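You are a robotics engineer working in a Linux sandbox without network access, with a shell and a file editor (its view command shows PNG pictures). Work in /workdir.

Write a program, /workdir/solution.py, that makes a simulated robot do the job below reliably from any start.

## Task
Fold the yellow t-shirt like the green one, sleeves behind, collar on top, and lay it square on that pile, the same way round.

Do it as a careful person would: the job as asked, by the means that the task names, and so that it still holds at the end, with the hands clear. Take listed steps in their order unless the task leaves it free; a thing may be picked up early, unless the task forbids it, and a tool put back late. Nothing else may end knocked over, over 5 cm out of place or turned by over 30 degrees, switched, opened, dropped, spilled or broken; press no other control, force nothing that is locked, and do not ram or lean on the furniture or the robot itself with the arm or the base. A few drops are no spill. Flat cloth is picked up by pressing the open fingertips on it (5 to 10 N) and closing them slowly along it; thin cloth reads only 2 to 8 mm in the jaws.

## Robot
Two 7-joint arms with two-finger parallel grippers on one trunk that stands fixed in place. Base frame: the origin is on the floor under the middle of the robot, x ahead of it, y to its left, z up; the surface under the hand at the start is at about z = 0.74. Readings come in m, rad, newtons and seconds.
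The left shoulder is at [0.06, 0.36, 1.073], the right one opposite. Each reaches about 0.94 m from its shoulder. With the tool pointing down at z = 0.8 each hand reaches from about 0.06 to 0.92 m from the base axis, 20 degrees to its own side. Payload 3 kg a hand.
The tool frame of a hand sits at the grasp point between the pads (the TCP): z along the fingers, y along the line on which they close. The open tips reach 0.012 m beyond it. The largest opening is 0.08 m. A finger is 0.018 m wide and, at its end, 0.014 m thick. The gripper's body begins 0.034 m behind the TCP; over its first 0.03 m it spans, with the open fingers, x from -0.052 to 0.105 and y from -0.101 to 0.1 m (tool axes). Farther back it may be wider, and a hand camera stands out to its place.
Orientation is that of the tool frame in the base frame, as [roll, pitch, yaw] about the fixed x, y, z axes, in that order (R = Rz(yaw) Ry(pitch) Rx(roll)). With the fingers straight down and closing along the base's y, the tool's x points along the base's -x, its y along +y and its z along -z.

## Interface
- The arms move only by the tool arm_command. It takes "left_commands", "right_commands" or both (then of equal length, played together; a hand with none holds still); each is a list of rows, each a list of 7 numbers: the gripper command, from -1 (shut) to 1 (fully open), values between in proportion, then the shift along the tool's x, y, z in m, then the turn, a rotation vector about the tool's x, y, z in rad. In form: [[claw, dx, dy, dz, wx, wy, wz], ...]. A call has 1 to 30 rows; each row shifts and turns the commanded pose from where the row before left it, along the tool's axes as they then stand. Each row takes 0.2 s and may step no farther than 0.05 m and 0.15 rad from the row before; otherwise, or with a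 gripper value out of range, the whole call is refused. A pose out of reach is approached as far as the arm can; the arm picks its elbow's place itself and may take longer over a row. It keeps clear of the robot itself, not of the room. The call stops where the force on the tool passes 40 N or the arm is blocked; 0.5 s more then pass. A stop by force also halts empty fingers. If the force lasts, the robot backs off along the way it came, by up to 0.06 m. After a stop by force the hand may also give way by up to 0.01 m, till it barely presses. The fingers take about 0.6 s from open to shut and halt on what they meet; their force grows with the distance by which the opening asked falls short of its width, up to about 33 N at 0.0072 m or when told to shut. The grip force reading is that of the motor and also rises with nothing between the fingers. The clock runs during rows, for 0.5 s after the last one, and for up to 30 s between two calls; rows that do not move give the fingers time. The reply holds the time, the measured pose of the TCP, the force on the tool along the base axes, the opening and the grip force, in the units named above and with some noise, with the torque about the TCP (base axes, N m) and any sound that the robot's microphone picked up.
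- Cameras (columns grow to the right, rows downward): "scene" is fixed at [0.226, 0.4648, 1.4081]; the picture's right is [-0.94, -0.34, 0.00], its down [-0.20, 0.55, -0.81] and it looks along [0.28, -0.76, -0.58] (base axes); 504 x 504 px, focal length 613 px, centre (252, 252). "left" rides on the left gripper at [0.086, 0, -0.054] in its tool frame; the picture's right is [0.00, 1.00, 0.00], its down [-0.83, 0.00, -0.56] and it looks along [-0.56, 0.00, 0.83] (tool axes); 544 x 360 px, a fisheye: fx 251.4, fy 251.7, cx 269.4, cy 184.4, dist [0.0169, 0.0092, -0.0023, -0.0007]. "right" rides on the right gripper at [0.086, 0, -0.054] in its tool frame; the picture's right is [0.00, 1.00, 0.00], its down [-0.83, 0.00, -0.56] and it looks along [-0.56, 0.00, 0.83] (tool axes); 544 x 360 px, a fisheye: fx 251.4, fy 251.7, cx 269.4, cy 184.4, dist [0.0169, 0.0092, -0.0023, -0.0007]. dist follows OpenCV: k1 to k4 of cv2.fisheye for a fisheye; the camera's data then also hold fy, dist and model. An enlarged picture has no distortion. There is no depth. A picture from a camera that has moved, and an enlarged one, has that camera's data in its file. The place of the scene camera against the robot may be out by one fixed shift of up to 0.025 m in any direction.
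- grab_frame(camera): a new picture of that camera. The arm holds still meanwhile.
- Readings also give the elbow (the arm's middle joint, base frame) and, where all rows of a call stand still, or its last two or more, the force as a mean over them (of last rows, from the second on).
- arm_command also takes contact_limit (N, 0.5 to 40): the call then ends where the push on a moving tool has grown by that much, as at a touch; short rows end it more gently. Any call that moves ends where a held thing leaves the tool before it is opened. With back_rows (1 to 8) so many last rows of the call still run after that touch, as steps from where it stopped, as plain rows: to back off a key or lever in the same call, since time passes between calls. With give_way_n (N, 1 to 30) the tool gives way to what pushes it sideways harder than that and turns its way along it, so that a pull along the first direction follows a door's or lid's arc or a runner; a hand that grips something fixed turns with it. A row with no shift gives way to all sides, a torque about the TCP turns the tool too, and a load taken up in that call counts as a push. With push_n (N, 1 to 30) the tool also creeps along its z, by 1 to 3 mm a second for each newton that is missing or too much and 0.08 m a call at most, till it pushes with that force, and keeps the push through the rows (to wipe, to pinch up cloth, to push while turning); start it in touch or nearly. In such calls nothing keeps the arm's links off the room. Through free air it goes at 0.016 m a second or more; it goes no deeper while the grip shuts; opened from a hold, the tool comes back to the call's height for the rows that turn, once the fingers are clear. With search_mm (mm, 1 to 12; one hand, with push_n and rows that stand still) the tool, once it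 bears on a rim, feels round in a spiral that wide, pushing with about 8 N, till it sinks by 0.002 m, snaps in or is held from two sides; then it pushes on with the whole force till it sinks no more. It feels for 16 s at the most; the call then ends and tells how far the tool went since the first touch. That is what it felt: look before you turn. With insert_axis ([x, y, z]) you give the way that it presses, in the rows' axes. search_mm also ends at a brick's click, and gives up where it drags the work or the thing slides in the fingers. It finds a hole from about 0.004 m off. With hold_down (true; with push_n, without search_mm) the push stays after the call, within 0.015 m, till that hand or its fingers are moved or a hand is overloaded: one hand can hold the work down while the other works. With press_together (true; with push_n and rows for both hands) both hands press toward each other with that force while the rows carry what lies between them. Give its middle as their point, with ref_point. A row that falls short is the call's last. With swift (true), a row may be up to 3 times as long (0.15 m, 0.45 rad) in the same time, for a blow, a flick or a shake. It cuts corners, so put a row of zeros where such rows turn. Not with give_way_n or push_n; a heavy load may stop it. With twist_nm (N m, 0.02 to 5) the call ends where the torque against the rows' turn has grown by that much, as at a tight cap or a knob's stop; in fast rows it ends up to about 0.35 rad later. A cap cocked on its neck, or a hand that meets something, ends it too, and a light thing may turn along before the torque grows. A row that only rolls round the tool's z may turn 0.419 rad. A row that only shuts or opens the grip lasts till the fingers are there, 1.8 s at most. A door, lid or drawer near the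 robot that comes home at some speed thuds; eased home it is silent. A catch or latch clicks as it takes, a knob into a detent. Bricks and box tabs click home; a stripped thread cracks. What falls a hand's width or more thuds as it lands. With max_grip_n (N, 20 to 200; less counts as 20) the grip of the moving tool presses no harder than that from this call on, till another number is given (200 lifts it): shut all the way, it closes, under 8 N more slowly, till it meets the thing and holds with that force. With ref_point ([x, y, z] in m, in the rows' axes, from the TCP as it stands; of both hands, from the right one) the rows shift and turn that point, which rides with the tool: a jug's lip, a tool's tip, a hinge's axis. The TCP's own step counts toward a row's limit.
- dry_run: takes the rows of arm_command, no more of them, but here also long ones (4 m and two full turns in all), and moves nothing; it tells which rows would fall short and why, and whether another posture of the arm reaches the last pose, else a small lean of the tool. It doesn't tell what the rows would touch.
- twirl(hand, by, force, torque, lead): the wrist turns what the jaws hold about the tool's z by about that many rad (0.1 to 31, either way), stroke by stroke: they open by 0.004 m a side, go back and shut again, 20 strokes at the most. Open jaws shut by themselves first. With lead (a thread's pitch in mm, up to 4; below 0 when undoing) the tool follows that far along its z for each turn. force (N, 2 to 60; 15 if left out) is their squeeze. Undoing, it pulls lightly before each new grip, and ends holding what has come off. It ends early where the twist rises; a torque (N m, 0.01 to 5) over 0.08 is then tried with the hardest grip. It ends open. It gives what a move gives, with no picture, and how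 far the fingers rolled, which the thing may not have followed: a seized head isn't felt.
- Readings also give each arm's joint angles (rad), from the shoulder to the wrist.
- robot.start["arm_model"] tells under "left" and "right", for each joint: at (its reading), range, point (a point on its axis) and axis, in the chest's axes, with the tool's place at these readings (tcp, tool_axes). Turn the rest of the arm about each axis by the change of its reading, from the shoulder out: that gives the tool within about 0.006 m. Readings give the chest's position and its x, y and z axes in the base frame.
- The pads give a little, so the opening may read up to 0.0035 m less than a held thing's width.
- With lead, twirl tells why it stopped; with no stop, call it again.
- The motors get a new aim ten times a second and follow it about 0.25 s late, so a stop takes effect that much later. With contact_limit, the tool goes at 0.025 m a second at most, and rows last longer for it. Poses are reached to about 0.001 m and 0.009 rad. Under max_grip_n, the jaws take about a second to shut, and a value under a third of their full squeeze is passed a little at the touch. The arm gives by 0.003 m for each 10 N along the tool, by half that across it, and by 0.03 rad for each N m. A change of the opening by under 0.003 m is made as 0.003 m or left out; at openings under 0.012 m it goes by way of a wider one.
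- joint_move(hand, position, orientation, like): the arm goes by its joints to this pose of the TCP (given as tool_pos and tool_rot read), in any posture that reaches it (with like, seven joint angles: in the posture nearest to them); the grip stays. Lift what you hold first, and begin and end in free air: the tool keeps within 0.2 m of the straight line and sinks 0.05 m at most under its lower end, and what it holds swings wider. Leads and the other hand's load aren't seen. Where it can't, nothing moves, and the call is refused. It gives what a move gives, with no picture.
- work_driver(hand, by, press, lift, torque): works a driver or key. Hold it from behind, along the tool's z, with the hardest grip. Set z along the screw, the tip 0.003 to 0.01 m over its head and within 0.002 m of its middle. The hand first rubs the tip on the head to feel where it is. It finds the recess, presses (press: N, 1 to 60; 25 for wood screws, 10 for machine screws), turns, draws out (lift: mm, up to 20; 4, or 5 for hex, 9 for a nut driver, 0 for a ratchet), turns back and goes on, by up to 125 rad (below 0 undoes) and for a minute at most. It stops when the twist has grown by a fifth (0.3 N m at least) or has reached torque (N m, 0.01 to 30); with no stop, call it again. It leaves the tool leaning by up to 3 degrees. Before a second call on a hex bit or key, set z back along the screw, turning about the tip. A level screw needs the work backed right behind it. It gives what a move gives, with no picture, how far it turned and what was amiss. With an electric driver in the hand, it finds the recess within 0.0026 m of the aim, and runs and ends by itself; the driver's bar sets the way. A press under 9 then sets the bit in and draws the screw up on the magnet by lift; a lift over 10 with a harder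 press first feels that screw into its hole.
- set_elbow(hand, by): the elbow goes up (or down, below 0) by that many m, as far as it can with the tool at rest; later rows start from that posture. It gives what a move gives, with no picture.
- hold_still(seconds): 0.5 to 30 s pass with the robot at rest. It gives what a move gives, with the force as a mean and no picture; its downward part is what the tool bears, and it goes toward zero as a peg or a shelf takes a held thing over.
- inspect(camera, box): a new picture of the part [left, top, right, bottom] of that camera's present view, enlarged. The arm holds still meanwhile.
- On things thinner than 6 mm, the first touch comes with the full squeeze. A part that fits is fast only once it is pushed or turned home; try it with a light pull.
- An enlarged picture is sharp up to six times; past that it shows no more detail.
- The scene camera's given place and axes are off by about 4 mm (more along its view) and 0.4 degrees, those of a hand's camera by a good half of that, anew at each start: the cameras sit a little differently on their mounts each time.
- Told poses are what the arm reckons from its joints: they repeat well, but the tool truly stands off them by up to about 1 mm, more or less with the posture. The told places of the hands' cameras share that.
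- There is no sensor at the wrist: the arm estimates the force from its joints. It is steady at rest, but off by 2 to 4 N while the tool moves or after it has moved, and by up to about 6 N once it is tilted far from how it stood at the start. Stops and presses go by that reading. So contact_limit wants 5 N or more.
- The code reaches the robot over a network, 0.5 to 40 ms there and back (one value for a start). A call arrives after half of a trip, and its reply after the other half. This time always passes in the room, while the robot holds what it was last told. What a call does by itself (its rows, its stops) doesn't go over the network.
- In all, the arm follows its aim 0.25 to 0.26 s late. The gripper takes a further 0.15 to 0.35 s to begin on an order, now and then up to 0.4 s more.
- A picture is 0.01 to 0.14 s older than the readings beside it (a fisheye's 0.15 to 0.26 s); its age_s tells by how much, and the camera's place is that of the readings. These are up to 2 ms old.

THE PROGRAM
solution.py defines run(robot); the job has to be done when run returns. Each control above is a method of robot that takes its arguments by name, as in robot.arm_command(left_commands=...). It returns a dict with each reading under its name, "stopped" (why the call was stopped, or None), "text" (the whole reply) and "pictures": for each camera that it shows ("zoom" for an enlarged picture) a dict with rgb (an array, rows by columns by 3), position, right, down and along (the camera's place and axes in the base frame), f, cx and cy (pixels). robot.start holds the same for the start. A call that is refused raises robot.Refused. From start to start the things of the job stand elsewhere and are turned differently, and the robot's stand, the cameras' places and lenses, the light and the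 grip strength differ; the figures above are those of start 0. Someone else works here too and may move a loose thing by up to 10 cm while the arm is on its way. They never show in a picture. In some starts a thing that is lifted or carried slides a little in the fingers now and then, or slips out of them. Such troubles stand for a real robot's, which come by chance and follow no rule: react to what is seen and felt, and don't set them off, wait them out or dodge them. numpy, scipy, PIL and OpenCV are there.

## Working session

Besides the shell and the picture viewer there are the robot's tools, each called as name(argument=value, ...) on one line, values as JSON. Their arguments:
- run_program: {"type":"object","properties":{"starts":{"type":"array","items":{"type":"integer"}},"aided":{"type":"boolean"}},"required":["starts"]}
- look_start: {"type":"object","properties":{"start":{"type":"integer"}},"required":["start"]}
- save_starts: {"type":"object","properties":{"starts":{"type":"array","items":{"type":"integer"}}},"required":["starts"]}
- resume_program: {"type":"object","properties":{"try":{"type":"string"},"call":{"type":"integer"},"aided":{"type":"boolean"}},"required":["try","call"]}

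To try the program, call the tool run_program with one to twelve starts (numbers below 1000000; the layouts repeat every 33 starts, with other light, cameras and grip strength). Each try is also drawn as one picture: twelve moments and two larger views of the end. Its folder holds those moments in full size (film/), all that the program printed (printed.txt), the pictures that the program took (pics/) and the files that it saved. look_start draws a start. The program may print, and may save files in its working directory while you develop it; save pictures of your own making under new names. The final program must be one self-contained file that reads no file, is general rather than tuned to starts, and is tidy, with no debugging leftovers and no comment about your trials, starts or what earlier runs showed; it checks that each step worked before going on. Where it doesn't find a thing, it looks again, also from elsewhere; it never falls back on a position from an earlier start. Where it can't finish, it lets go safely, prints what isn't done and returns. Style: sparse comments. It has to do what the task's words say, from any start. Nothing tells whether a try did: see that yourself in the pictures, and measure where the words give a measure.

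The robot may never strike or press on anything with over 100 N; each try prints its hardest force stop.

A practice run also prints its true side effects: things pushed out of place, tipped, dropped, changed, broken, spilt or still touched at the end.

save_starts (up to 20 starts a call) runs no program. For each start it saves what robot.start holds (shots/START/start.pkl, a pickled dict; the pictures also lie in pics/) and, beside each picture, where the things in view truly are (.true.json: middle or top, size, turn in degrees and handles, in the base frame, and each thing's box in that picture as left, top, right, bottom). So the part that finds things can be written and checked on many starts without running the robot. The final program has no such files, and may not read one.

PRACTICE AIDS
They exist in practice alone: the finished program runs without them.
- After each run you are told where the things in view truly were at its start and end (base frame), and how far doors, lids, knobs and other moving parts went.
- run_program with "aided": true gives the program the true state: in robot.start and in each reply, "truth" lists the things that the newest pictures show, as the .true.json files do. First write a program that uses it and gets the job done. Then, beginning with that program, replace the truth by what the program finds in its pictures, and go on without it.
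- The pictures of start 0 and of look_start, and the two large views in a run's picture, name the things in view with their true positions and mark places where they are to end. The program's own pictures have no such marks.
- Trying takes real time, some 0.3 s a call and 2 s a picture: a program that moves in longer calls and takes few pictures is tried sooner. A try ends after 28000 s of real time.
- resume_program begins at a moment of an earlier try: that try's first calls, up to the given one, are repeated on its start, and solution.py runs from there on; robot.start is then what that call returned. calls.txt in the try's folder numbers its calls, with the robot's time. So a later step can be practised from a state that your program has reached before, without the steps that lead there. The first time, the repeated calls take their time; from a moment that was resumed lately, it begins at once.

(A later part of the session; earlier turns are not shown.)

run_program(starts=[105,107,110,112,113,114,116,117,121,124,125,131])

```text
start 105: the program ran to its end; ended at 395 s after 296 calls; force stops 0; side effects: none; picture: runs/041_start105/film.png
truly, at the start (base frame, m): yellow t-shirt middle [0.543, -0.094, 0.77], its own corners (two of the hem, then the upper outer ends) [[0.508, -0.083, 0.741], [0.516, -0.025, 0.742], [0.498, -0.063, 0.763], [0.577, -0.093, 0.741]], the middle of its top edge [0.575, -0.029, 0.743], 21% lying open; folded green t-shirt middle [0.519, -0.364, 0.771], turned -79.0 degrees; folded blue t-shirt middle [0.53, -0.352, 0.75], turned -82.0 degrees
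truly, at the end (base frame, m): yellow t-shirt middle [0.497, -0.359, 0.797], its own corners (two of the hem, then the upper outer ends) [[0.518, -0.327, 0.794], [0.572, -0.37, 0.787], [0.528, -0.311, 0.785], [0.573, -0.369, 0.795]], the middle of its top edge [0.608, -0.335, 0.792], 28% lying open; folded green t-shirt middle [0.508, -0.355, 0.771], turned -74.0 degrees; folded blue t-shirt middle [0.522, -0.354, 0.75], turned -75.0 degrees
The shirt lies folded on the pile.

start 107: the program ran to its end; ended at 272 s after 209 calls; force stops 0; side effects: none; picture: runs/041_start107/film.png
truly, at the start (base frame, m): yellow t-shirt middle [0.669, -0.003, 0.77], its own corners (two of the hem, then the upper outer ends) [[0.633, 0.003, 0.741], [0.633, 0.062, 0.742], [0.62, 0.022, 0.763], [0.703, 0.003, 0.741]], the middle of its top edge [0.692, 0.065, 0.743], 21% lying open; folded green t-shirt middle [0.599, -0.378, 0.771], turned -101.0 degrees; folded blue t-shirt middle [0.609, -0.38, 0.75], turned -103.0 degrees
truly, at the end (base frame, m): yellow t-shirt middle [0.587, -0.366, 0.798], its own corners (two of the hem, then the upper outer ends) [[0.659, -0.345, 0.788], [0.645, -0.407, 0.795], [0.646, -0.371, 0.787], [0.64, -0.418, 0.801]], the middle of its top edge [0.699, -0.37, 0.783], 26% lying open
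The shirt lies folded on the pile.

start 110: the program ran to its end; ended at 375 s after 275 calls; force stops 1, the hardest at 40 N; side effects: none; picture: runs/041_start110/film.png
truly, at the start (base frame, m): yellow t-shirt middle [0.589, -0.033, 0.77], its own corners (two of the hem, then the upper outer ends) [[0.553, -0.026, 0.741], [0.555, 0.033, 0.742], [0.541, -0.006, 0.763], [0.623, -0.028, 0.741]], the middle of its top edge [0.615, 0.035, 0.743], 21% lying open; folded green t-shirt middle [0.544, -0.348, 0.771], turned -79.0 degrees; folded blue t-shirt middle [0.554, -0.336, 0.75], turned -82.0 degrees
truly, at the end (base frame, m): yellow t-shirt middle [0.551, -0.335, 0.799], its own corners (two of the hem, then the upper outer ends) [[0.605, -0.306, 0.787], [0.621, -0.338, 0.785], [0.609, -0.322, 0.796], [0.595, -0.308, 0.802]], the middle of its top edge [0.677, -0.294, 0.787], 30% lying open; folded green t-shirt middle [0.558, -0.334, 0.771], turned -75.0 degrees
The shirt lies folded on the pile.

start 112: the program ran to its end; ended at 286 s after 228 calls; force stops 0; side effects: none; picture: runs/041_start112/film.png
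truly, at the start (base frame, m): yellow t-shirt middle [0.497, -0.17, 0.77], its own corners (two of the hem, then the upper outer ends) [[0.47, -0.146, 0.741], [0.502, -0.096, 0.742], [0.47, -0.123, 0.763], [0.529, -0.183, 0.741]], the middle of its top edge [0.553, -0.125, 0.743], 21% lying open; folded green t-shirt middle [0.48, -0.387, 0.771], turned -76.0 degrees; folded blue t-shirt middle [0.49, -0.375, 0.75], turned -78.0 degrees
truly, at the end (base frame, m): yellow t-shirt middle [0.483, -0.375, 0.797], its own corners (two of the hem, then the upper outer ends) [[0.509, -0.313, 0.801], [0.558, -0.366, 0.79], [0.522, -0.321, 0.786], [0.552, -0.392, 0.805]], the middle of its top edge [0.596, -0.333, 0.783], 29% lying open; folded green t-shirt middle [0.491, -0.374, 0.771], turned -72.0 degrees; folded blue t-shirt middle [0.501, -0.375, 0.75], turned -73.0 degrees
The shirt lies folded on the pile.

start 113: the program ran to its end; ended at 450 s after 327 calls; force stops 0; side effects: none; picture: runs/041_start113/film.png
truly, at the start (base frame, m): yellow t-shirt middle [0.574, -0.051, 0.77], its own corners (two of the hem, then the upper outer ends) [[0.547, -0.026, 0.741], [0.579, 0.023, 0.742], [0.547, -0.004, 0.763], [0.605, -0.065, 0.741]], the middle of its top edge [0.63, -0.006, 0.743], 21% lying open; folded green t-shirt middle [0.712, -0.358, 0.771], turned -112.0 degrees; folded blue t-shirt middle [0.721, -0.354, 0.75], turned -114.0 degrees
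truly, at the end (base frame, m): yellow t-shirt middle [0.698, -0.364, 0.799], its own corners (two of the hem, then the upper outer ends) [[0.758, -0.352, 0.783], [0.749, -0.395, 0.791], [0.748, -0.355, 0.788], [0.763, -0.399, 0.803]], the middle of its top edge [0.815, -0.4, 0.783], 27% lying open
The shirt lies folded on the pile.

start 114: the program ran to its end; ended at 276 s after 217 calls; force stops 0; side effects: none; picture: runs/041_start114/film.png
truly, at the start (base frame, m): yellow t-shirt middle [0.584, -0.032, 0.77], its own corners (two of the hem, then the upper outer ends) [[0.547, -0.035, 0.741], [0.532, 0.022, 0.742], [0.53, -0.02, 0.763], [0.615, -0.017, 0.741]], the middle of its top edge [0.589, 0.04, 0.743], 21% lying open; folded green t-shirt middle [0.504, -0.317, 0.771], turned -99.0 degrees; folded blue t-shirt middle [0.514, -0.32, 0.75], turned -101.0 degrees
truly, at the end (base frame, m): yellow t-shirt middle [0.494, -0.297, 0.799], its own corners (two of the hem, then the upper outer ends) [[0.535, -0.302, 0.787], [0.541, -0.328, 0.786], [0.548, -0.28, 0.784], [0.554, -0.332, 0.795]], the middle of its top edge [0.617, -0.305, 0.779], 27% lying open; folded green t-shirt middle [0.498, -0.304, 0.771], turned -95.0 degrees; folded blue t-shirt middle [0.509, -0.315, 0.75], turned -96.0 degrees
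The shirt lies folded on the pile.

start 116: the program ran to its end; ended at 262 s after 203 calls; force stops 0; side effects: none; picture: runs/041_start116/film.png
truly, at the start (base frame, m): yellow t-shirt middle [0.454, -0.143, 0.77], its own corners (two of the hem, then the upper outer ends) [[0.418, -0.137, 0.741], [0.418, -0.078, 0.742], [0.405, -0.118, 0.763], [0.488, -0.138, 0.741]], the middle of its top edge [0.478, -0.075, 0.743], 21% lying open; folded green t-shirt middle [0.446, -0.42, 0.771], turned -106.0 degrees; folded blue t-shirt middle [0.456, -0.419, 0.75], turned -108.0 degrees
truly, at the end (base frame, m): yellow t-shirt middle [0.432, -0.4, 0.797], its own corners (two of the hem, then the upper outer ends) [[0.496, -0.378, 0.791], [0.501, -0.439, 0.799], [0.492, -0.383, 0.796], [0.483, -0.427, 0.812]], the middle of its top edge [0.543, -0.419, 0.784], 28% lying open; folded green t-shirt middle [0.437, -0.409, 0.771], turned -102.0 degrees; folded blue t-shirt middle [0.447, -0.422, 0.75], turned -103.0 degrees
The shirt lies folded on the pile.

start 117: the program ran to its end; ended at 793 s after 529 calls; force stops 0; side effects: small tee is still touched; picture: runs/041_start117/film.png
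truly, at the start (base frame, m): yellow t-shirt middle [0.766, -0.124, 0.77], its own corners (two of the hem, then the upper outer ends) [[0.734, -0.106, 0.741], [0.754, -0.051, 0.742], [0.729, -0.084, 0.763], [0.799, -0.13, 0.741]], the middle of its top edge [0.811, -0.067, 0.743], 21% lying open; folded green t-shirt middle [0.75, -0.384, 0.771], turned -100.0 degrees; folded blue t-shirt middle [0.76, -0.387, 0.75], turned -102.0 degrees
truly, at the end (base frame, m): yellow t-shirt middle [0.71, 0.06, 0.749], its own corners (two of the hem, then the upper outer ends) [[0.647, 0.101, 0.745], [0.819, 0.28, 0.746], [0.52, 0.173, 0.729], [0.819, -0.17, 0.757]], the middle of its top edge [0.608, -0.06, 0.742], 59% lying open; scrap tray middle [0.968, 0.425, 0.751], turned -90.0 degrees; folded blue t-shirt middle [0.76, -0.387, 0.75], turned -102.0 degrees; folded green t-shirt middle [0.75, -0.384, 0.771], turned -100.0 degrees
time cap

start 121: the program ran to its end; ended at 298 s after 213 calls; force stops 0; side effects: none; picture: runs/041_start121/film.png
truly, at the start (base frame, m): yellow t-shirt middle [0.479, -0.147, 0.77], its own corners (two of the hem, then the upper outer ends) [[0.443, -0.139, 0.741], [0.447, -0.08, 0.742], [0.432, -0.119, 0.763], [0.513, -0.143, 0.741]], the middle of its top edge [0.506, -0.08, 0.743], 21% lying open; folded green t-shirt middle [0.421, -0.379, 0.771], turned -107.0 degrees; folded blue t-shirt middle [0.431, -0.377, 0.75], turned -109.0 degrees
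truly, at the end (base frame, m): yellow t-shirt middle [0.423, -0.371, 0.797], its own corners (two of the hem, then the upper outer ends) [[0.488, -0.339, 0.789], [0.473, -0.432, 0.786], [0.48, -0.349, 0.787], [0.476, -0.427, 0.8]], the middle of its top edge [0.544, -0.395, 0.776], 29% lying open; folded green t-shirt middle [0.428, -0.372, 0.771], turned -104.0 degrees; folded blue t-shirt middle [0.436, -0.384, 0.75], turned -105.0 degrees
The shirt lies folded on the pile.

start 124: the program ran to its end; ended at 261 s after 189 calls; force stops 0; side effects: none; picture: runs/041_start124/film.png
truly, at the start (base frame, m): yellow t-shirt middle [0.604, -0.041, 0.77], its own corners (two of the hem, then the upper outer ends) [[0.567, -0.044, 0.741], [0.553, 0.013, 0.742], [0.55, -0.029, 0.763], [0.635, -0.027, 0.741]], the middle of its top edge [0.609, 0.031, 0.743], 21% lying open; folded green t-shirt middle [0.519, -0.384, 0.771], turned -96.0 degrees; folded blue t-shirt middle [0.529, -0.387, 0.75], turned -99.0 degrees
truly, at the end (base frame, m): yellow t-shirt middle [0.508, -0.376, 0.797], its own corners (two of the hem, then the upper outer ends) [[0.567, -0.334, 0.79], [0.561, -0.415, 0.788], [0.582, -0.358, 0.783], [0.573, -0.412, 0.803]], the middle of its top edge [0.626, -0.38, 0.783], 29% lying open; folded green t-shirt middle [0.515, -0.378, 0.771], turned -94.0 degrees
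The shirt lies folded on the pile.

start 125: the program ran to its end; ended at 241 s after 185 calls; force stops 0; side effects: none; picture: runs/041_start125/film.png
truly, at the start (base frame, m): yellow t-shirt middle [0.449, -0.204, 0.77], its own corners (two of the hem, then the upper outer ends) [[0.415, -0.189, 0.741], [0.432, -0.132, 0.742], [0.409, -0.167, 0.763], [0.483, -0.208, 0.741]], the middle of its top edge [0.489, -0.145, 0.743], 21% lying open; folded green t-shirt middle [0.456, -0.441, 0.771], turned -83.0 degrees; folded blue t-shirt middle [0.468, -0.431, 0.75], turned -85.0 degrees
truly, at the end (base frame, m): yellow t-shirt middle [0.464, -0.445, 0.798], its own corners (two of the hem, then the upper outer ends) [[0.522, -0.395, 0.783], [0.559, -0.497, 0.787], [0.503, -0.395, 0.789], [0.524, -0.424, 0.807]], the middle of its top edge [0.575, -0.432, 0.783], 28% lying open; folded green t-shirt middle [0.467, -0.429, 0.771], turned -79.0 degrees; folded blue t-shirt middle [0.479, -0.428, 0.75], turned -80.0 degrees
The shirt lies folded on the pile.

start 131: the program ran to its end; ended at 326 s after 248 calls; force stops 0; side effects: none; picture: runs/041_start131/film.png
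truly, at the start (base frame, m): yellow t-shirt middle [0.599, -0.217, 0.77], its own corners (two of the hem, then the upper outer ends) [[0.568, -0.198, 0.741], [0.589, -0.144, 0.742], [0.563, -0.176, 0.763], [0.633, -0.224, 0.741]], the middle of its top edge [0.646, -0.162, 0.743], 21% lying open; folded green t-shirt middle [0.589, -0.455, 0.771], turned -67.0 degrees; folded blue t-shirt middle [0.596, -0.448, 0.75], turned -69.0 degrees
truly, at the end (base frame, m): yellow t-shirt middle [0.58, -0.447, 0.796], its own corners (two of the hem, then the upper outer ends) [[0.625, -0.368, 0.787], [0.652, -0.442, 0.8], [0.622, -0.395, 0.788], [0.642, -0.425, 0.806]], the middle of its top edge [0.684, -0.387, 0.782], 29% lying open
The shirt lies folded on the pile.
```

```bash
cd /workdir; cat dev/ls.sh; for s in 105 107 110 112 113 114 116 121 124 125 131; do echo == $s; grep -E "packet edges|TROUBLE|!!" runs/041_start$s/log.txt | cut -c1-220; done; python3 dev/pkv.py 041 105 107 110 112 113 114 116 121 124 125 131
```

```text
#!/bin/bash
r=$1; shift
for s in "$@"; do echo "=== $s"; grep -e shut -e TROUBLE -e '^fit' -e '^length' -e '^one [0-9]' -e '^strip [0-9]' -e '^packet' -e '^stroke' -e '^back' -e '!!' -e dry -e '^site [0-9]' runs/${r}_start$s/log.txt | sed -e 's/ F\[[^]]*\]//g' -e 's/ el .*//' -e 's/\[{.*//' -e 's/\[ /[/g; s/  */ /g' -e 's/bare.stray\( cm2\)\?/bs/' -e 's/ | r \[0.3[23]9\? -0.30\?1\? 1.1[45][^|]*//' | cut -c1-${W:-170}; done
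== 105
TROUBLE joint_move was refused: it found no way there; nothing moved
packet edges [[-0.0, -0.001], [-0.002, 0.007]] size [-0.001, 0.004] sticking 0.008 bare/green 0.0 0.0
== 107
   !! nip stopped in row 6 (right hand): the held thing left the tool; the commanded pose is now the measured one ['stopped in row 6 (right hand): the held thing left the tool; the commanded pose is now the measured one'
packet edges [[-0.002, -0.001], [0.002, -0.007]] size [-0.002, -0.005] sticking 0.006 bare/green 0.0 0.0
== 110
   !! nip stopped in row 2 (right hand): the force on the tool passed its limit at 40 N (the readings are from after the stop); the commanded pose is now the measured one ['stops so far: 1, the hardest at 40 N', 'stopped
packet edges [[0.005, 0.006], [-0.001, 0.008]] size [0.011, 0.007] sticking 0.01 bare/green 0.0 0.0
== 112
packet edges [[0.005, 0.006], [0.006, 0.002]] size [0.011, 0.008] sticking 0.009 bare/green 0.0 0.0
== 113
packet edges [[0.003, 0.001], [0.006, -0.005]] size [0.005, 0.001] sticking 0.009 bare/green 0.0 0.0
== 114
TROUBLE withdrawing
packet edges [[0.003, -0.005], [0.007, -0.006]] size [-0.002, 0.002] sticking 0.01 bare/green 0.0 0.0
== 116
TROUBLE the right arm would meet the wall
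   !! nip stopped in row 6 (right hand): the held thing left the tool; the commanded pose is now the measured one ['stopped in row 6 (right hand): the held thing left the tool; the commanded pose is now the measured one'
packet edges [[-0.003, 0.001], [0.004, -0.009]] size [-0.002, -0.005] sticking 0.004 bare/green 0.0 0.0
== 121
packet edges [[0.007, -0.001], [0.003, 0.0]] size [0.005, 0.003] sticking 0.01 bare/green 0.0 0.0
== 124
packet edges [[-0.001, 0.005], [0.008, 0.005]] size [0.003, 0.014] sticking 0.009 bare/green 0.0 0.0
== 125
packet edges [[-0.005, -0.003], [-0.0, 0.021]] size [-0.008, 0.02] sticking 0.012 bare/green 0.0 0.0
== 131
packet edges [[0.007, 0.003], [0.012, -0.009]] size [0.01, 0.003] sticking 0.007 bare/green 0.0 0.0/workdir/dev/pkv.py:17: SyntaxWarning: invalid escape sequence '\d'
  cv2.putText(im,st+' stick '+re.search('sticking ([-\d.]+)',pk.group())[1],(3,14),0,0.55,(255,255,255),2); ims.append(im)
```

```bash
cd /workdir; grep -E "^(site|pile|fit|TROUBLE|length|  hold|  plan|one|strip|   !!|   impossible|   dry)" runs/041_start117/log.txt | cut -c1-200
```

```text
site 0.518 -0.604 0.392 [0.762, -0.385] [0.781, -0.108]
pile [0.754, -0.383] -8.165 wall -0.604 0.02800000086426735 []
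fit top 0.189 [0.854, -0.081] -166.787 hem -0.133 -172.817 off [-0.256, -0.016] area 0.031 bare/stray [1001.0, 0.0] front False smooth False
length 0.425
length 0.445
fit top 0.093 [0.697, -0.03] 5.962 hem -0.195 164.738 off [-0.418, 0.069] area 0.038 bare/stray [1019.0, 43.0] front False smooth False
length 0.439
fit top 0.295 [0.635, -0.059] 40.662 hem 0.217 140.856 off [-0.281, 0.127] area 0.071 bare/stray [686.0, 38.0] front False smooth False
length 0.484
fit top 0.73 [0.59, -0.078] 44.405 hem 0.31 -0.525 off [-0.208, -0.078] area 0.097 bare/stray [384.0, 3.0] front True smooth False
  hold (0, 0.07) [[0.053, 0.135], [0.059, -0.135]]
  plan 1.937 [[0.88, 0.157], [0.88, -0.117]] 0.376 180.0 False
fit top 0.668 [0.927, 0.018] -177.745 hem 0.737 -179.999 off [-0.038, -0.01] area 0.127 bare/stray [96.0, 0.0] front False smooth True
  hold (0.3, 1) [[0.412, 0.14], [0.42, -0.14]]
   impossible right hand would fall short: row 9, 10 (row 9: the arm is stretched; short by 0.046 m and 0.087 rad; no clear posture reaches the last pose from here)
   impossible right hand would fall short: row 8, 9, 10 (row 8: the arm is stretched; short by 0.011 m and 0.017 rad; no clear posture reaches the last pose from here)
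  plan 1.686 [[0.832, 0.193], [0.881, -0.086]] 0.423 10.0 True
fit top 0.367 [0.522, -0.047] 15.408 hem 0.694 15.051 off [-0.079, 0.008] area 0.11 bare/stray [289.0, 10.0] front True smooth False
  hold (0.3, 1) [[0.418, 0.139], [0.415, -0.138]]
length 0.419
length 0.408
fit top 0.708 [0.596, -0.047] 47.154 hem 0.039 39.313 off [-0.113, -0.018] area 0.101 bare/stray [349.0, 3.0] front True smooth False
  hold (0, 0.07) [[0.058, 0.135], [0.06, -0.135]]
  plan 1.937 [[0.88, 0.157], [0.88, -0.117]] 0.376 180.0 False
fit top 0.737 [0.934, 0.023] -178.506 hem 0.737 -179.299 off [-0.031, -0.021] area 0.131 bare/stray [82.0, 5.0] front False smooth True
  hold (0.3, 1) [[0.415, 0.137], [0.421, -0.139]]
   impossible right hand would fall short: row 9, 10 (row 9: the arm is stretched; short by 0.046 m and 0.087 rad; no clear posture reaches the last pose from here)
   impossible right hand would fall short: row 8, 9, 10 (row 8: the arm is stretched; short by 0.01 m and 0.017 rad; no clear posture reaches the last pose from here)
  plan 1.689 [[0.832, 0.191], [0.881, -0.085]] 0.423 10.0 True
fit top 0.367 [0.524, -0.082] 16.046 hem 0.654 11.455 off [-0.069, 0.036] area 0.117 bare/stray [302.0, 57.0] front True smooth False
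  hold (0.3, 1) [[0.416, 0.13], [0.422, -0.133]]
length 0.378
length 0.361
length 0.374
fit top 0.418 [0.708, -0.016] 15.507 hem -0.025 170.349 off [-0.418, 0.076] area 0.049 bare/stray [897.0, 15.0] front False smooth False
length 0.384
length 0.372
length 0.408
fit top 0.469 [0.674, -0.103] 51.195 hem 0.3 -141.58 off [-0.412, 0.054] area 0.079 bare/stray [561.0, 0.0] front False smooth False
length 0.383
length 0.405
fit top 0.491 [0.681, -0.112] 58.848 hem 0.369 -149.561 off [-0.403, 0.11] area 0.085 bare/stray [559.0, 11.0] front True smooth False
length 0.472
fit top 0.745 [0.605, 0.168] -38.112 hem 0.37 5.046 off [-0.193, 0.044] area 0.093 bare/stray [452.0, 5.0] front True smooth False
  hold (0, 0.07) [[0.057, 0.135], [0.057, -0.135]]
  plan 1.937 [[0.88, 0.157], [0.88, -0.117]] 0.376 180.0 False
fit top 0.643 [0.93, 0.022] 179.657 hem 0.71 179.758 off [-0.036, 0.002] area 0.124 bare/stray [125.0, 0.0] front False smooth True
  hold (0.3, 1) [[0.425, 0.133], [0.42, -0.137]]
   impossible right hand would fall short: row 9, 10 (row 9: the arm is stretched; short by 0.05 m and 0.087 rad; no clear posture reaches the last pose from here)
   impossible right hand would fall short: row 8, 9, 10 (row 8: the arm is stretched; short by 0.011 m and 0.017 rad; no clear posture reaches the last pose from here)
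  plan 1.69 [[0.832, 0.191], [0.881, -0.084]] 0.423 10.0 True
fit top 0.291 [0.517, 0.019] 7.475 hem 0.621 10.194 off [-0.098, 0.003] area 0.107 bare/stray [363.0, 58.0] front True smooth False
  hold (0.3, 1) [[0.412, 0.12], [0.417, -0.142]]
   impossible right hand would fall short: row 9, 10 (row 9: the arm is stretched; short by 0.045 m and 0.087 rad; no clear posture reaches the last pose from here)
   impossible right hand would fall short: row 8, 9, 10 (row 8: the arm is stretched; short by 0.011 m and 0.017 rad; no clear posture reaches the last pose from here)
  plan 1.69 [[0.832, 0.191], [0.881, -0.084]] 0.423 10.0 True
fit top 0.347 [0.512, -0.034] 9.566 hem 0.555 11.456 off [-0.078, 0.029] area 0.109 bare/stray [360.0, 51.0] front True smooth False
  hold (0.3, 1) [[0.421, 0.14], [0.426, -0.109]]
length 0.419
length 0.386
length 0.447
```

View /workdir/dev/m1.png

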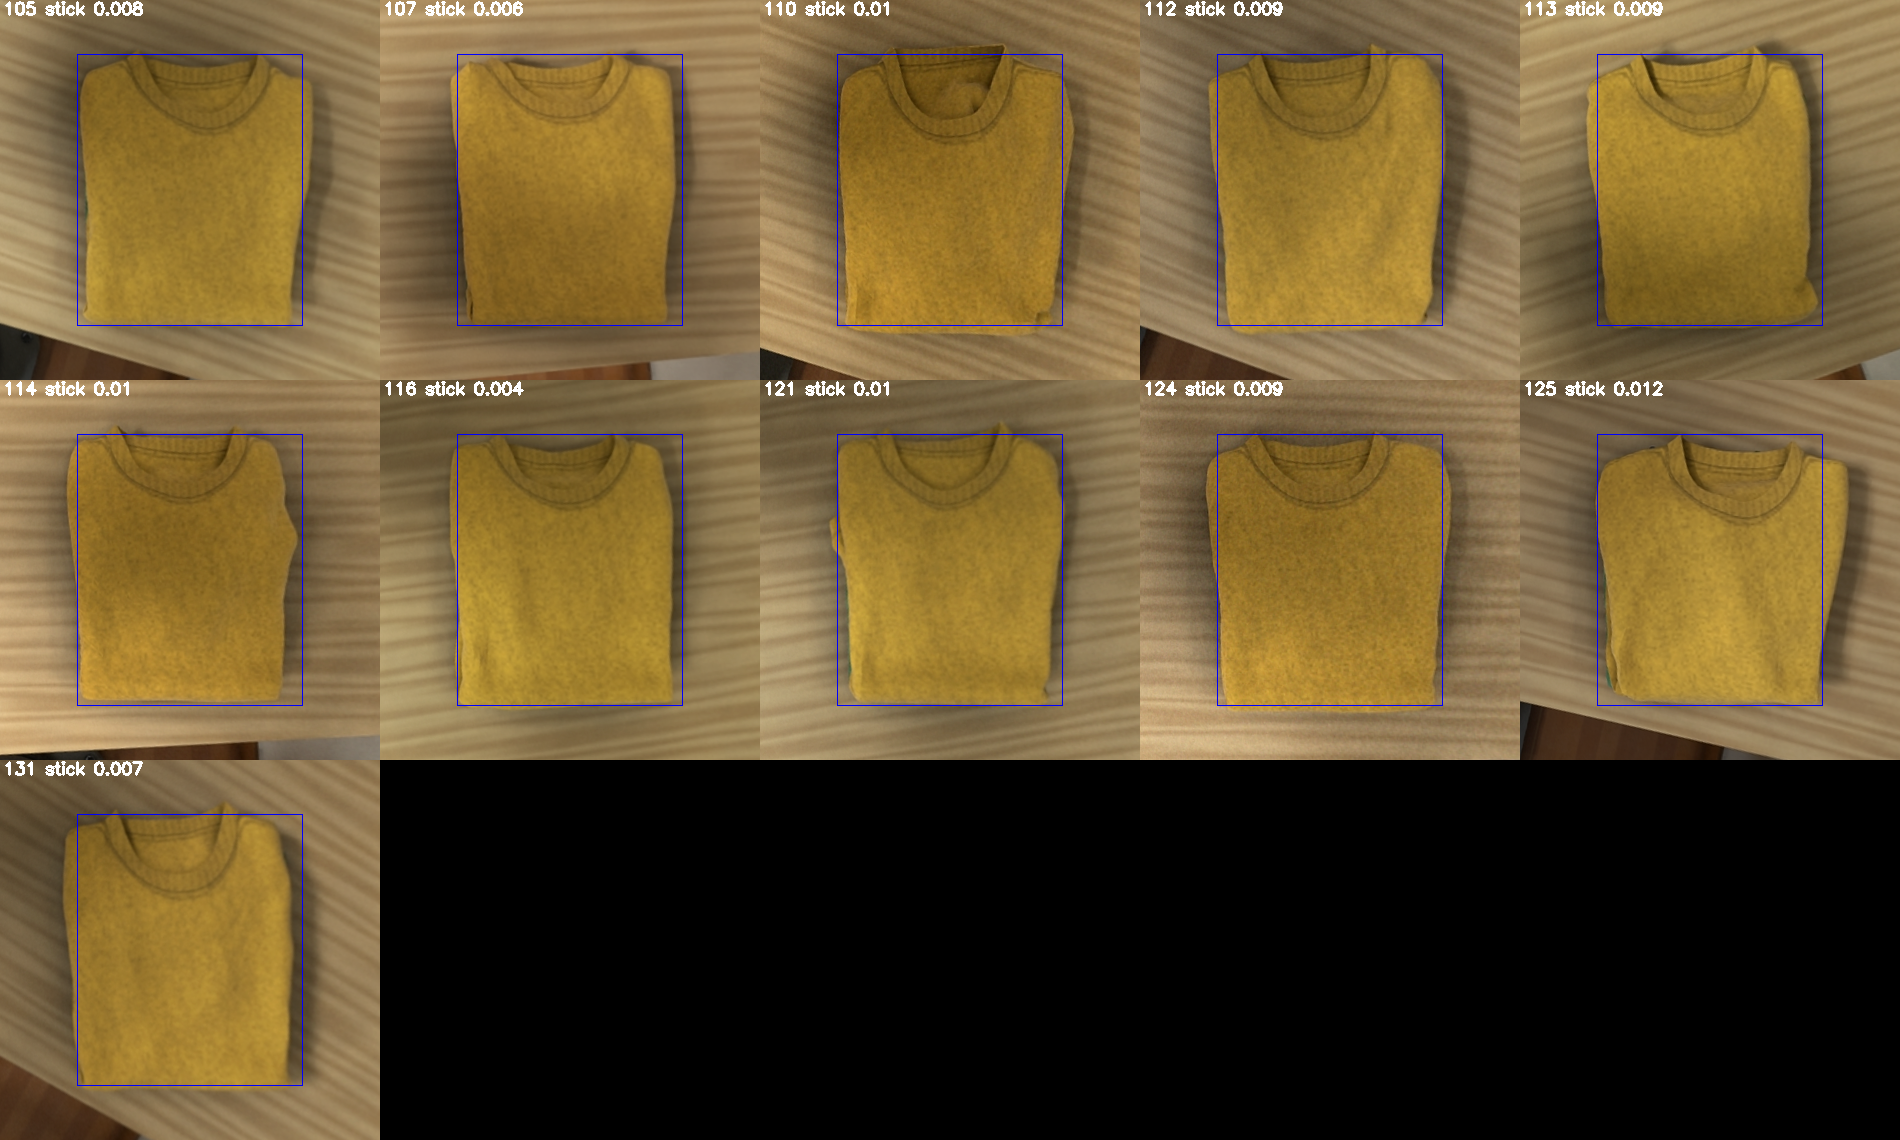

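View /workdir/runs/041_start117/film.png

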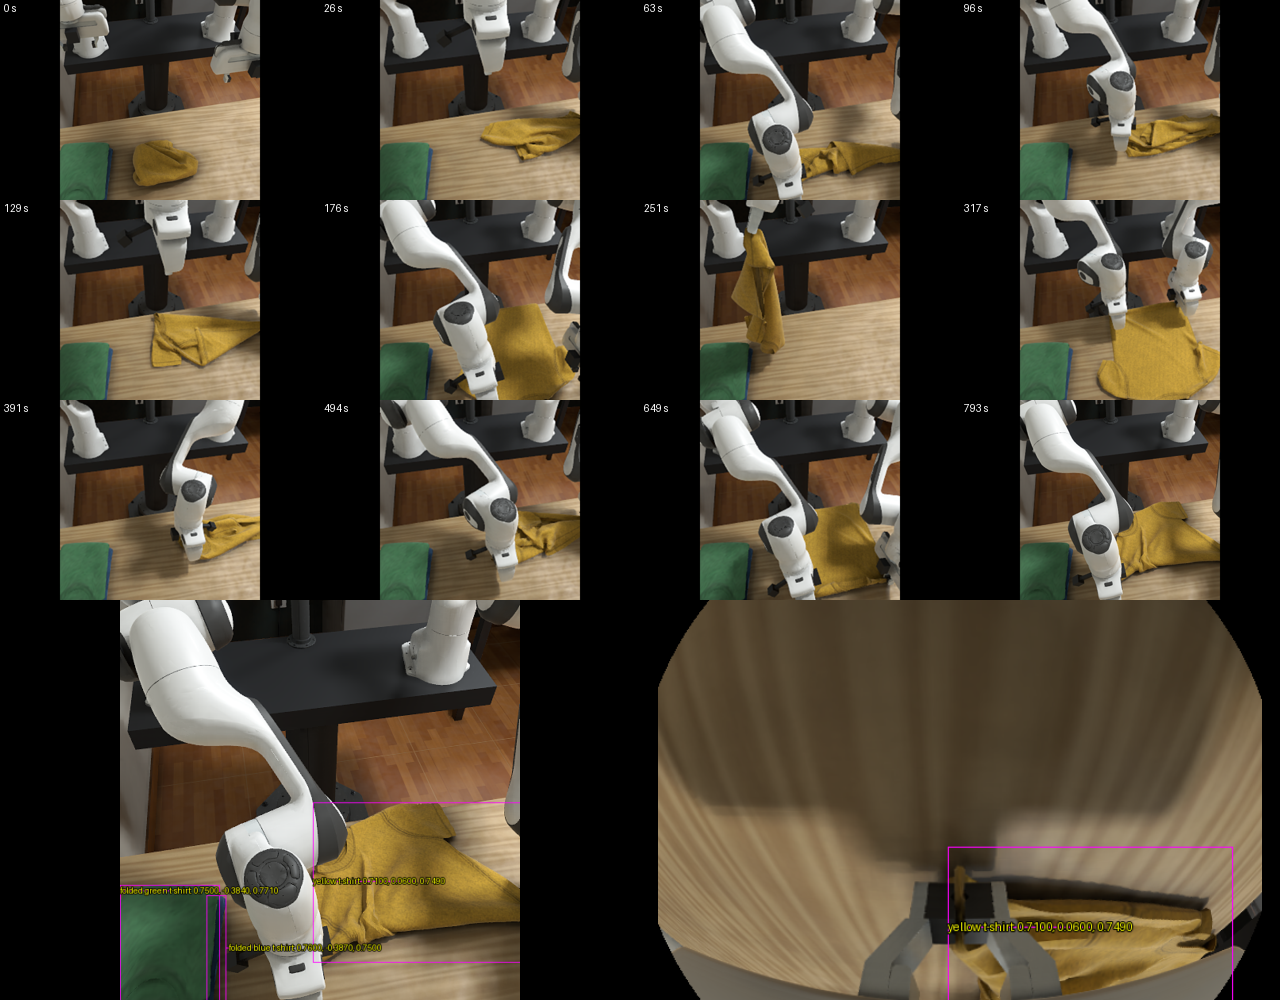

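```bash
cd /workdir; cat dev/sv.py | head -50; ls runs/041_start117 | head -100 | tr '\n' ' '; python3 -m dev.sv 6 310 041_start117
```

```text
"""ortho montage of the two-hand views of runs: sv.py cols width run[:lo-hi]..."""
from dev.tools import *
import sys
cols,w=int(sys.argv[1]),int(sys.argv[2])
ims=[];lab=[]
for r in sys.argv[3:]:
    lo,hi=0,999
    if ':' in r: r,p=r.split(':'); lo,hi=map(int,p.split('-'))
    for f in sorted(glob.glob(f'runs/{r}/v*_rz.pkl')):
        n=int(f.split('/')[-1][1:4]); tag=f.split('_')[-2]
        if not lo<=n<=hi or tag in('pile',) or (tag=='trail' and 'T' not in sys.argv[0]+__import__('os').environ.get('T','')): continue
        p=load(f); im=ortho(p,0.25,0.95,-0.25,0.45,0.7/w,z=0.745)
        ims.append(im[:w,:w,::-1].copy()); lab.append(r.split('start')[1]+' '+str(n)+' '+tag)
cv2.imwrite('dev/m1.png',mont(ims,cols,w,lab))
calls.txt film film.png log.txt pics printed.txt solution.py v001_site_l.pkl v002_site_r.pkl v003_pile_r.pkl v004_pile_rz.pkl v005_flat_l.pkl v006_flat_r.pkl v007_flat_lz.pkl v008_flat_rz.pkl v009_trail_r.pkl v010_trail_rz.pkl v011_trail_r.pkl v012_trail_rz.pkl v013_flat_l.pkl v014_flat_r.pkl v015_flat_lz.pkl v016_flat_rz.pkl v017_trail_r.pkl v018_trail_rz.pkl v019_flat_l.pkl v020_flat_r.pkl v021_flat_lz.pkl v022_flat_rz.pkl v023_trail_r.pkl v024_trail_rz.pkl v025_flat_l.pkl v026_flat_r.pkl v027_flat_lz.pkl v028_flat_rz.pkl v029_flat_l.pkl v030_flat_r.pkl v031_flat_lz.pkl v032_flat_rz.pkl v033_flat_l.pkl v034_flat_r.pkl v035_flat_lz.pkl v036_flat_rz.pkl v037_trail_r.pkl v038_trail_rz.pkl v039_trail_r.pkl v040_trail_rz.pkl v041_flat_l.pkl v042_flat_r.pkl v043_flat_lz.pkl v044_flat_rz.pkl v045_flat_l.pkl v046_flat_r.pkl v047_flat_lz.pkl v048_flat_rz.pkl v049_flat_l.pkl v050_flat_r.pkl v051_flat_lz.pkl v052_flat_rz.pkl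 v053_trail_r.pkl v054_trail_rz.pkl v055_trail_r.pkl v056_trail_rz.pkl v057_trail_r.pkl v058_trail_rz.pkl v059_flat_l.pkl v060_flat_r.pkl v061_flat_lz.pkl v062_flat_rz.pkl v063_trail_r.pkl v064_trail_rz.pkl v065_trail_r.pkl v066_trail_rz.pkl v067_trail_r.pkl v068_trail_rz.pkl v069_flat_l.pkl v070_flat_r.pkl v071_flat_lz.pkl v072_flat_rz.pkl v073_trail_r.pkl v074_trail_rz.pkl v075_trail_r.pkl v076_trail_rz.pkl v077_flat_l.pkl v078_flat_r.pkl v079_flat_lz.pkl v080_flat_rz.pkl v081_trail_r.pkl v082_trail_rz.pkl v083_flat_l.pkl v084_flat_r.pkl v085_flat_lz.pkl v086_flat_rz.pkl v087_flat_l.pkl v088_flat_r.pkl v089_flat_lz.pkl v090_flat_rz.pkl v091_flat_l.pkl v092_flat_r.pkl v093_flat_lz.pkl 
```

View /workdir/dev/m1.png

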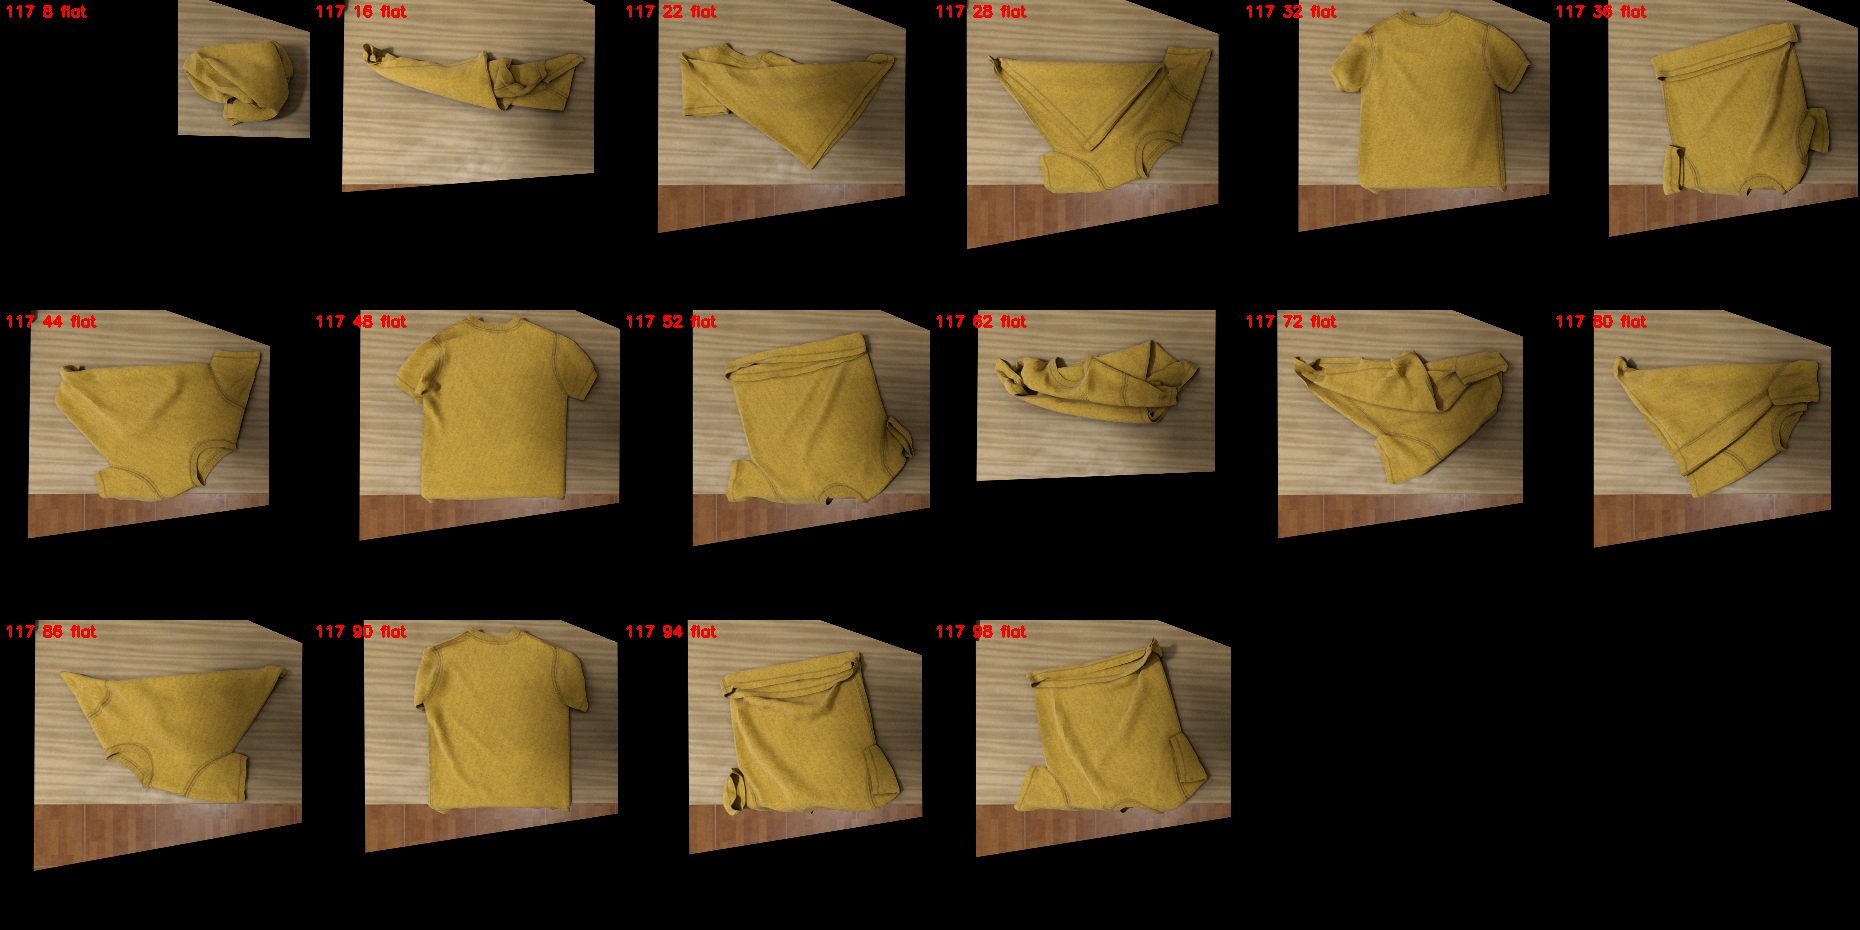

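```bash
cd /workdir; for s in 105 107 110 112 113 114 116 121 124 125 131; do echo == $s; grep -E "^(site [0-9]|fit|TROUBLE|  plan)" runs/041_start$s/log.txt | sed -e 's/bare.stray/bs/' | cut -c1-175; done
```

```text
== 105
site 0.33 -0.526 0.458 [0.519, -0.372] [0.547, -0.086]
fit top 0.201 [0.614, -0.042] -157.099 hem -0.191 -166.329 off [-0.265, -0.016] area 0.029 bs [1019.0, 0.0] front False smooth False
fit top 0.411 [0.537, 0.197] -39.158 hem 0.279 152.906 off [-0.425, -0.003] area 0.064 bs [706.0, 6.0] front False smooth False
fit top 0.367 [0.558, 0.227] -38.508 hem 0.299 145.475 off [-0.421, -0.033] area 0.077 bs [640.0, 25.0] front False smooth False
fit top 0.748 [0.506, -0.036] 41.251 hem 0.37 0.003 off [-0.194, -0.056] area 0.097 bs [410.0, 3.0] front True smooth False
  plan 0.219 [[0.395, 0.165], [0.443, -0.105]] -0.376 10.0 True
fit top 0.639 [0.374, 0.022] 9.012 hem 0.74 10.904 off [-0.009, 0.013] area 0.139 bs [13.0, 2.0] front True smooth True
TROUBLE joint_move was refused: it found no way there; nothing moved
== 107
site 0.438 -0.544 0.464 [0.607, -0.382] [0.689, 0.008]
fit top 0.184 [0.728, 0.056] -148.844 hem -0.216 -156.155 off [-0.264, -0.014] area 0.028 bs [1023.0, 0.0] front False smooth False
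fit top 0.766 [0.585, -0.064] 41.165 hem 0.33 0.011 off [-0.199, -0.073] area 0.1 bs [372.0, 3.0] front True smooth False
  plan 1.091 [[0.86, 0.157], [0.86, -0.117]] 0.376 180.0 False
fit top 0.677 [0.905, 0.017] -179.67 hem 0.597 -179.1 off [-0.001, -0.003] area 0.133 bs [57.0, 0.0] front False smooth True
  plan 0.619 [[0.832, 0.211], [0.881, -0.064]] 0.423 10.0 True
fit top 0.698 [0.447, 0.011] 8.618 hem 0.622 8.402 off [0.006, 0.006] area 0.141 bs [28.0, 2.0] front True smooth True
== 110
site 0.328 -0.522 0.462 [0.546, -0.358] [0.593, -0.021]
fit top 0.21 [0.656, 0.023] -153.277 hem -0.171 -160.536 off [-0.263, -0.013] area 0.029 bs [1017.0, 0.0] front False smooth False
fit top 0.245 [0.537, 0.267] -51.316 hem 0.316 -150.206 off [-0.279, -0.116] area 0.088 bs [500.0, 24.0] front False smooth False
fit top 0.64 [0.535, 0.273] -48.504 hem 0.361 2.776 off [-0.226, 0.064] area 0.083 bs [524.0, 0.0] front False smooth False
  plan 0.071 [[0.812, 0.052], [0.656, -0.135]] 0.376 140.0 True
fit top 0.329 [0.695, -0.112] 126.089 hem 0.391 125.773 off [-0.056, -0.072] area 0.107 bs [374.0, 42.0] front True smooth False
fit top 0.317 [0.463, 0.22] -30.888 hem 0.743 175.604 off [-0.414, -0.085] area 0.103 bs [383.0, 26.0] front False smooth False
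  plan 0.244 [[0.676, 0.293], [0.816, 0.05]] 0.423 30.0 True
fit top 0.617 [0.399, -0.04] 32.586 hem 0.707 32.053 off [-0.003, -0.005] area 0.139 bs [18.0, 0.0] front True smooth True
== 112
site 0.288 -0.58 0.414 [0.484, -0.399] [0.509, -0.168]
fit top 0.259 [0.586, -0.168] 170.653 hem -0.183 169.96 off [-0.26, -0.008] area 0.029 bs [1010.0, 0.0] front False smooth False
fit top 0.316 [0.605, -0.095] 68.875 hem 0.24 145.116 off [-0.236, 0.121] area 0.084 bs [523.0, 18.0] front False smooth False
fit top 0.726 [0.498, -0.054] 41.974 hem 0.339 101.621 off [-0.187, 0.173] area 0.093 bs [451.0, 2.0] front False smooth False
  plan 0.097 [[0.809, 0.076], [0.687, -0.136]] 0.376 150.0 True
fit top 0.658 [0.782, -0.065] 146.561 hem 0.608 149.174 off [0.001, -0.001] area 0.137 bs [33.0, 0.0] front True smooth True
== 113
site 0.432 -0.532 0.462 [0.727, -0.364] [0.589, -0.045]
fit top 0.205 [0.662, -0.043] 172.776 hem -0.177 169.134 off [-0.261, -0.01] area 0.029 bs [1013.0, 0.0] front False smooth False
fit top 0.245 [0.639, 0.029] 36.285 hem 0.364 156.561 off [-0.343, 0.112] area 0.07 bs [715.0, 38.0] front False smooth False
fit top 0.628 [0.592, -0.007] 39.928 hem 0.336 -1.507 off [-0.178, -0.042] area 0.098 bs [400.0, 3.0] front False smooth False
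  plan 0.237 [[0.856, 0.033], [0.644, -0.089]] 0.376 120.0 True
fit top 0.478 [0.765, -0.065] 119.34 hem 0.352 114.72 off [-0.014, -0.026] area 0.121 bs [187.0, 5.0] front True smooth False
fit top 0.336 [0.555, 0.243] -33.24 hem 0.71 173.264 off [-0.417, -0.081] area 0.099 bs [402.0, 24.0] front False smooth False
  plan 0.68 [[0.832, 0.231], [0.881, -0.044]] 0.423 10.0 True
fit top 0.7 [0.446, -0.011] 14.643 hem 0.616 13.878 off [0.003, 0.001] area 0.143 bs [6.0, 1.0] front False smooth True
  plan 0.237 [[0.856, 0.033], [0.644, -0.089]] 0.376 120.0 True
fit top 0.544 [0.805, -0.054] 124.912 hem 0.602 120.238 off [0.0, -0.018] area 0.134 bs [56.0, 0.0] front True smooth True
== 114
site 0.336 -0.53 0.466 [0.508, -0.315] [0.594, -0.019]
fit top 0.19 [0.627, 0.039] -138.631 hem -0.22 -143.316 off [-0.267, -0.01] area 0.028 bs [1027.0, 0.0] front False smooth False
fit top 0.726 [0.516, -0.013] 43.034 hem 0.36 0.016 off [-0.175, -0.045] area 0.101 bs [371.0, 5.0] front True smooth False
  plan 0.326 [[0.395, 0.185], [0.443, -0.085]] -0.376 10.0 True
fit top 0.522 [0.373, 0.042] 7.953 hem 0.753 9.197 off [-0.01, 0.013] area 0.142 bs [7.0, 8.0] front True smooth True
  plan 0.318 [[0.73, 0.296], [0.825, 0.033]] 0.423 20.0 True
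fit top 0.73 [0.394, -0.003] 23.117 hem 0.699 23.958 off [-0.005, 0.0] area 0.136 bs [40.0, 0.0] front True smooth True
TROUBLE withdrawing
== 116
site 0.238 -0.576 0.412 [0.444, -0.427] [0.453, -0.14]
fit top 0.197 [0.516, -0.086] -151.425 hem -0.202 -160.979 off [-0.267, -0.016] area 0.028 bs [1010.0, 0.0] front False smooth False
fit top 0.798 [0.512, -0.102] 45.094 hem 0.252 1.374 off [-0.149, -0.018] area 0.098 bs [399.0, 1.0] front True smooth False
  plan 0.083 [[0.355, 0.105], [0.403, -0.165]] -0.376 10.0 True
TROUBLE the right arm would meet the wall
fit top 0.634 [0.336, -0.035] 8.391 hem 0.732 10.712 off [-0.008, 0.021] area 0.137 bs [36.0, 3.0] front True smooth True
== 121
site 0.236 -0.574 0.414 [0.418, -0.38] [0.479, -0.143]
fit top 0.221 [0.547, -0.099] -156.988 hem -0.187 -161.305 off [-0.265, -0.015] area 0.029 bs [1016.0, 0.0] front False smooth False
fit top 0.444 [0.519, 0.195] -39.188 hem 0.301 150.71 off [-0.424, 0.009] area 0.067 bs [671.0, 3.0] front False smooth False
fit top 0.702 [0.505, 0.237] -43.653 hem 0.322 0.632 off [-0.224, 0.095] area 0.097 bs [385.0, 0.0] front False smooth False
  plan 0.062 [[0.812, 0.032], [0.656, -0.155]] 0.376 140.0 True
fit top 0.69 [0.763, -0.106] 134.754 hem 0.579 137.255 off [-0.005, 0.013] area 0.133 bs [39.0, 0.0] front True smooth True
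== 124
site 0.332 -0.532 0.464 [0.526, -0.397] [0.615, -0.031]
fit top 0.193 [0.649, 0.027] -138.88 hem -0.214 -140.444 off [-0.269, -0.006] area 0.028 bs [1030.0, 0.0] front False smooth False
fit top 0.306 [0.41, 0.124] -12.242 hem 0.67 -179.288 off [-0.41, -0.06] area 0.113 bs [323.0, 52.0] front False smooth False
  plan 0.128 [[0.696, 0.253], [0.836, 0.01]] 0.423 30.0 True
fit top 0.626 [0.401, -0.047] 27.158 hem 0.782 28.125 off [-0.001, -0.0] area 0.138 bs [30.0, 0.0] front True smooth True
== 125
site 0.276 -0.616 0.37 [0.456, -0.448] [0.447, -0.198]
fit top 0.201 [0.528, -0.17] -170.013 hem -0.209 -174.415 off [-0.264, -0.011] area 0.028 bs [1018.0, 0.0] front False smooth False
fit top 0.781 [0.502, -0.123] 49.578 hem 0.254 3.139 off [-0.15, -0.037] area 0.097 bs [389.0, 3.0] front True smooth False
  plan 0.083 [[0.355, 0.105], [0.403, -0.165]] -0.376 10.0 True
fit top 0.725 [0.339, -0.044] 10.788 hem 0.627 10.297 off [-0.013, -0.001] area 0.134 bs [37.0, 0.0] front True smooth True
== 131
site 0.378 -0.62 0.366 [0.589, -0.47] [0.606, -0.214]
fit top 0.201 [0.683, -0.187] -171.753 hem -0.189 177.271 off [-0.264, -0.021] area 0.029 bs [1015.0, 0.0] front False smooth False
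fit top 0.255 [0.772, -0.084] 159.765 hem 0.16 158.235 off [-0.292, -0.048] area 0.047 bs [951.0, 64.0] front False smooth False
fit top 0.7 [0.552, -0.101] 40.61 hem -0.019 15.045 off [-0.116, -0.003] area 0.1 bs [408.0, 5.0] front False smooth False
  plan 0.117 [[0.835, 0.004], [0.648, -0.152]] 0.376 130.0 True
fit top 0.57 [0.759, -0.116] 127.899 hem 0.618 130.027 off [-0.009, -0.021] area 0.128 bs [117.0, 0.0] front True smooth True
```

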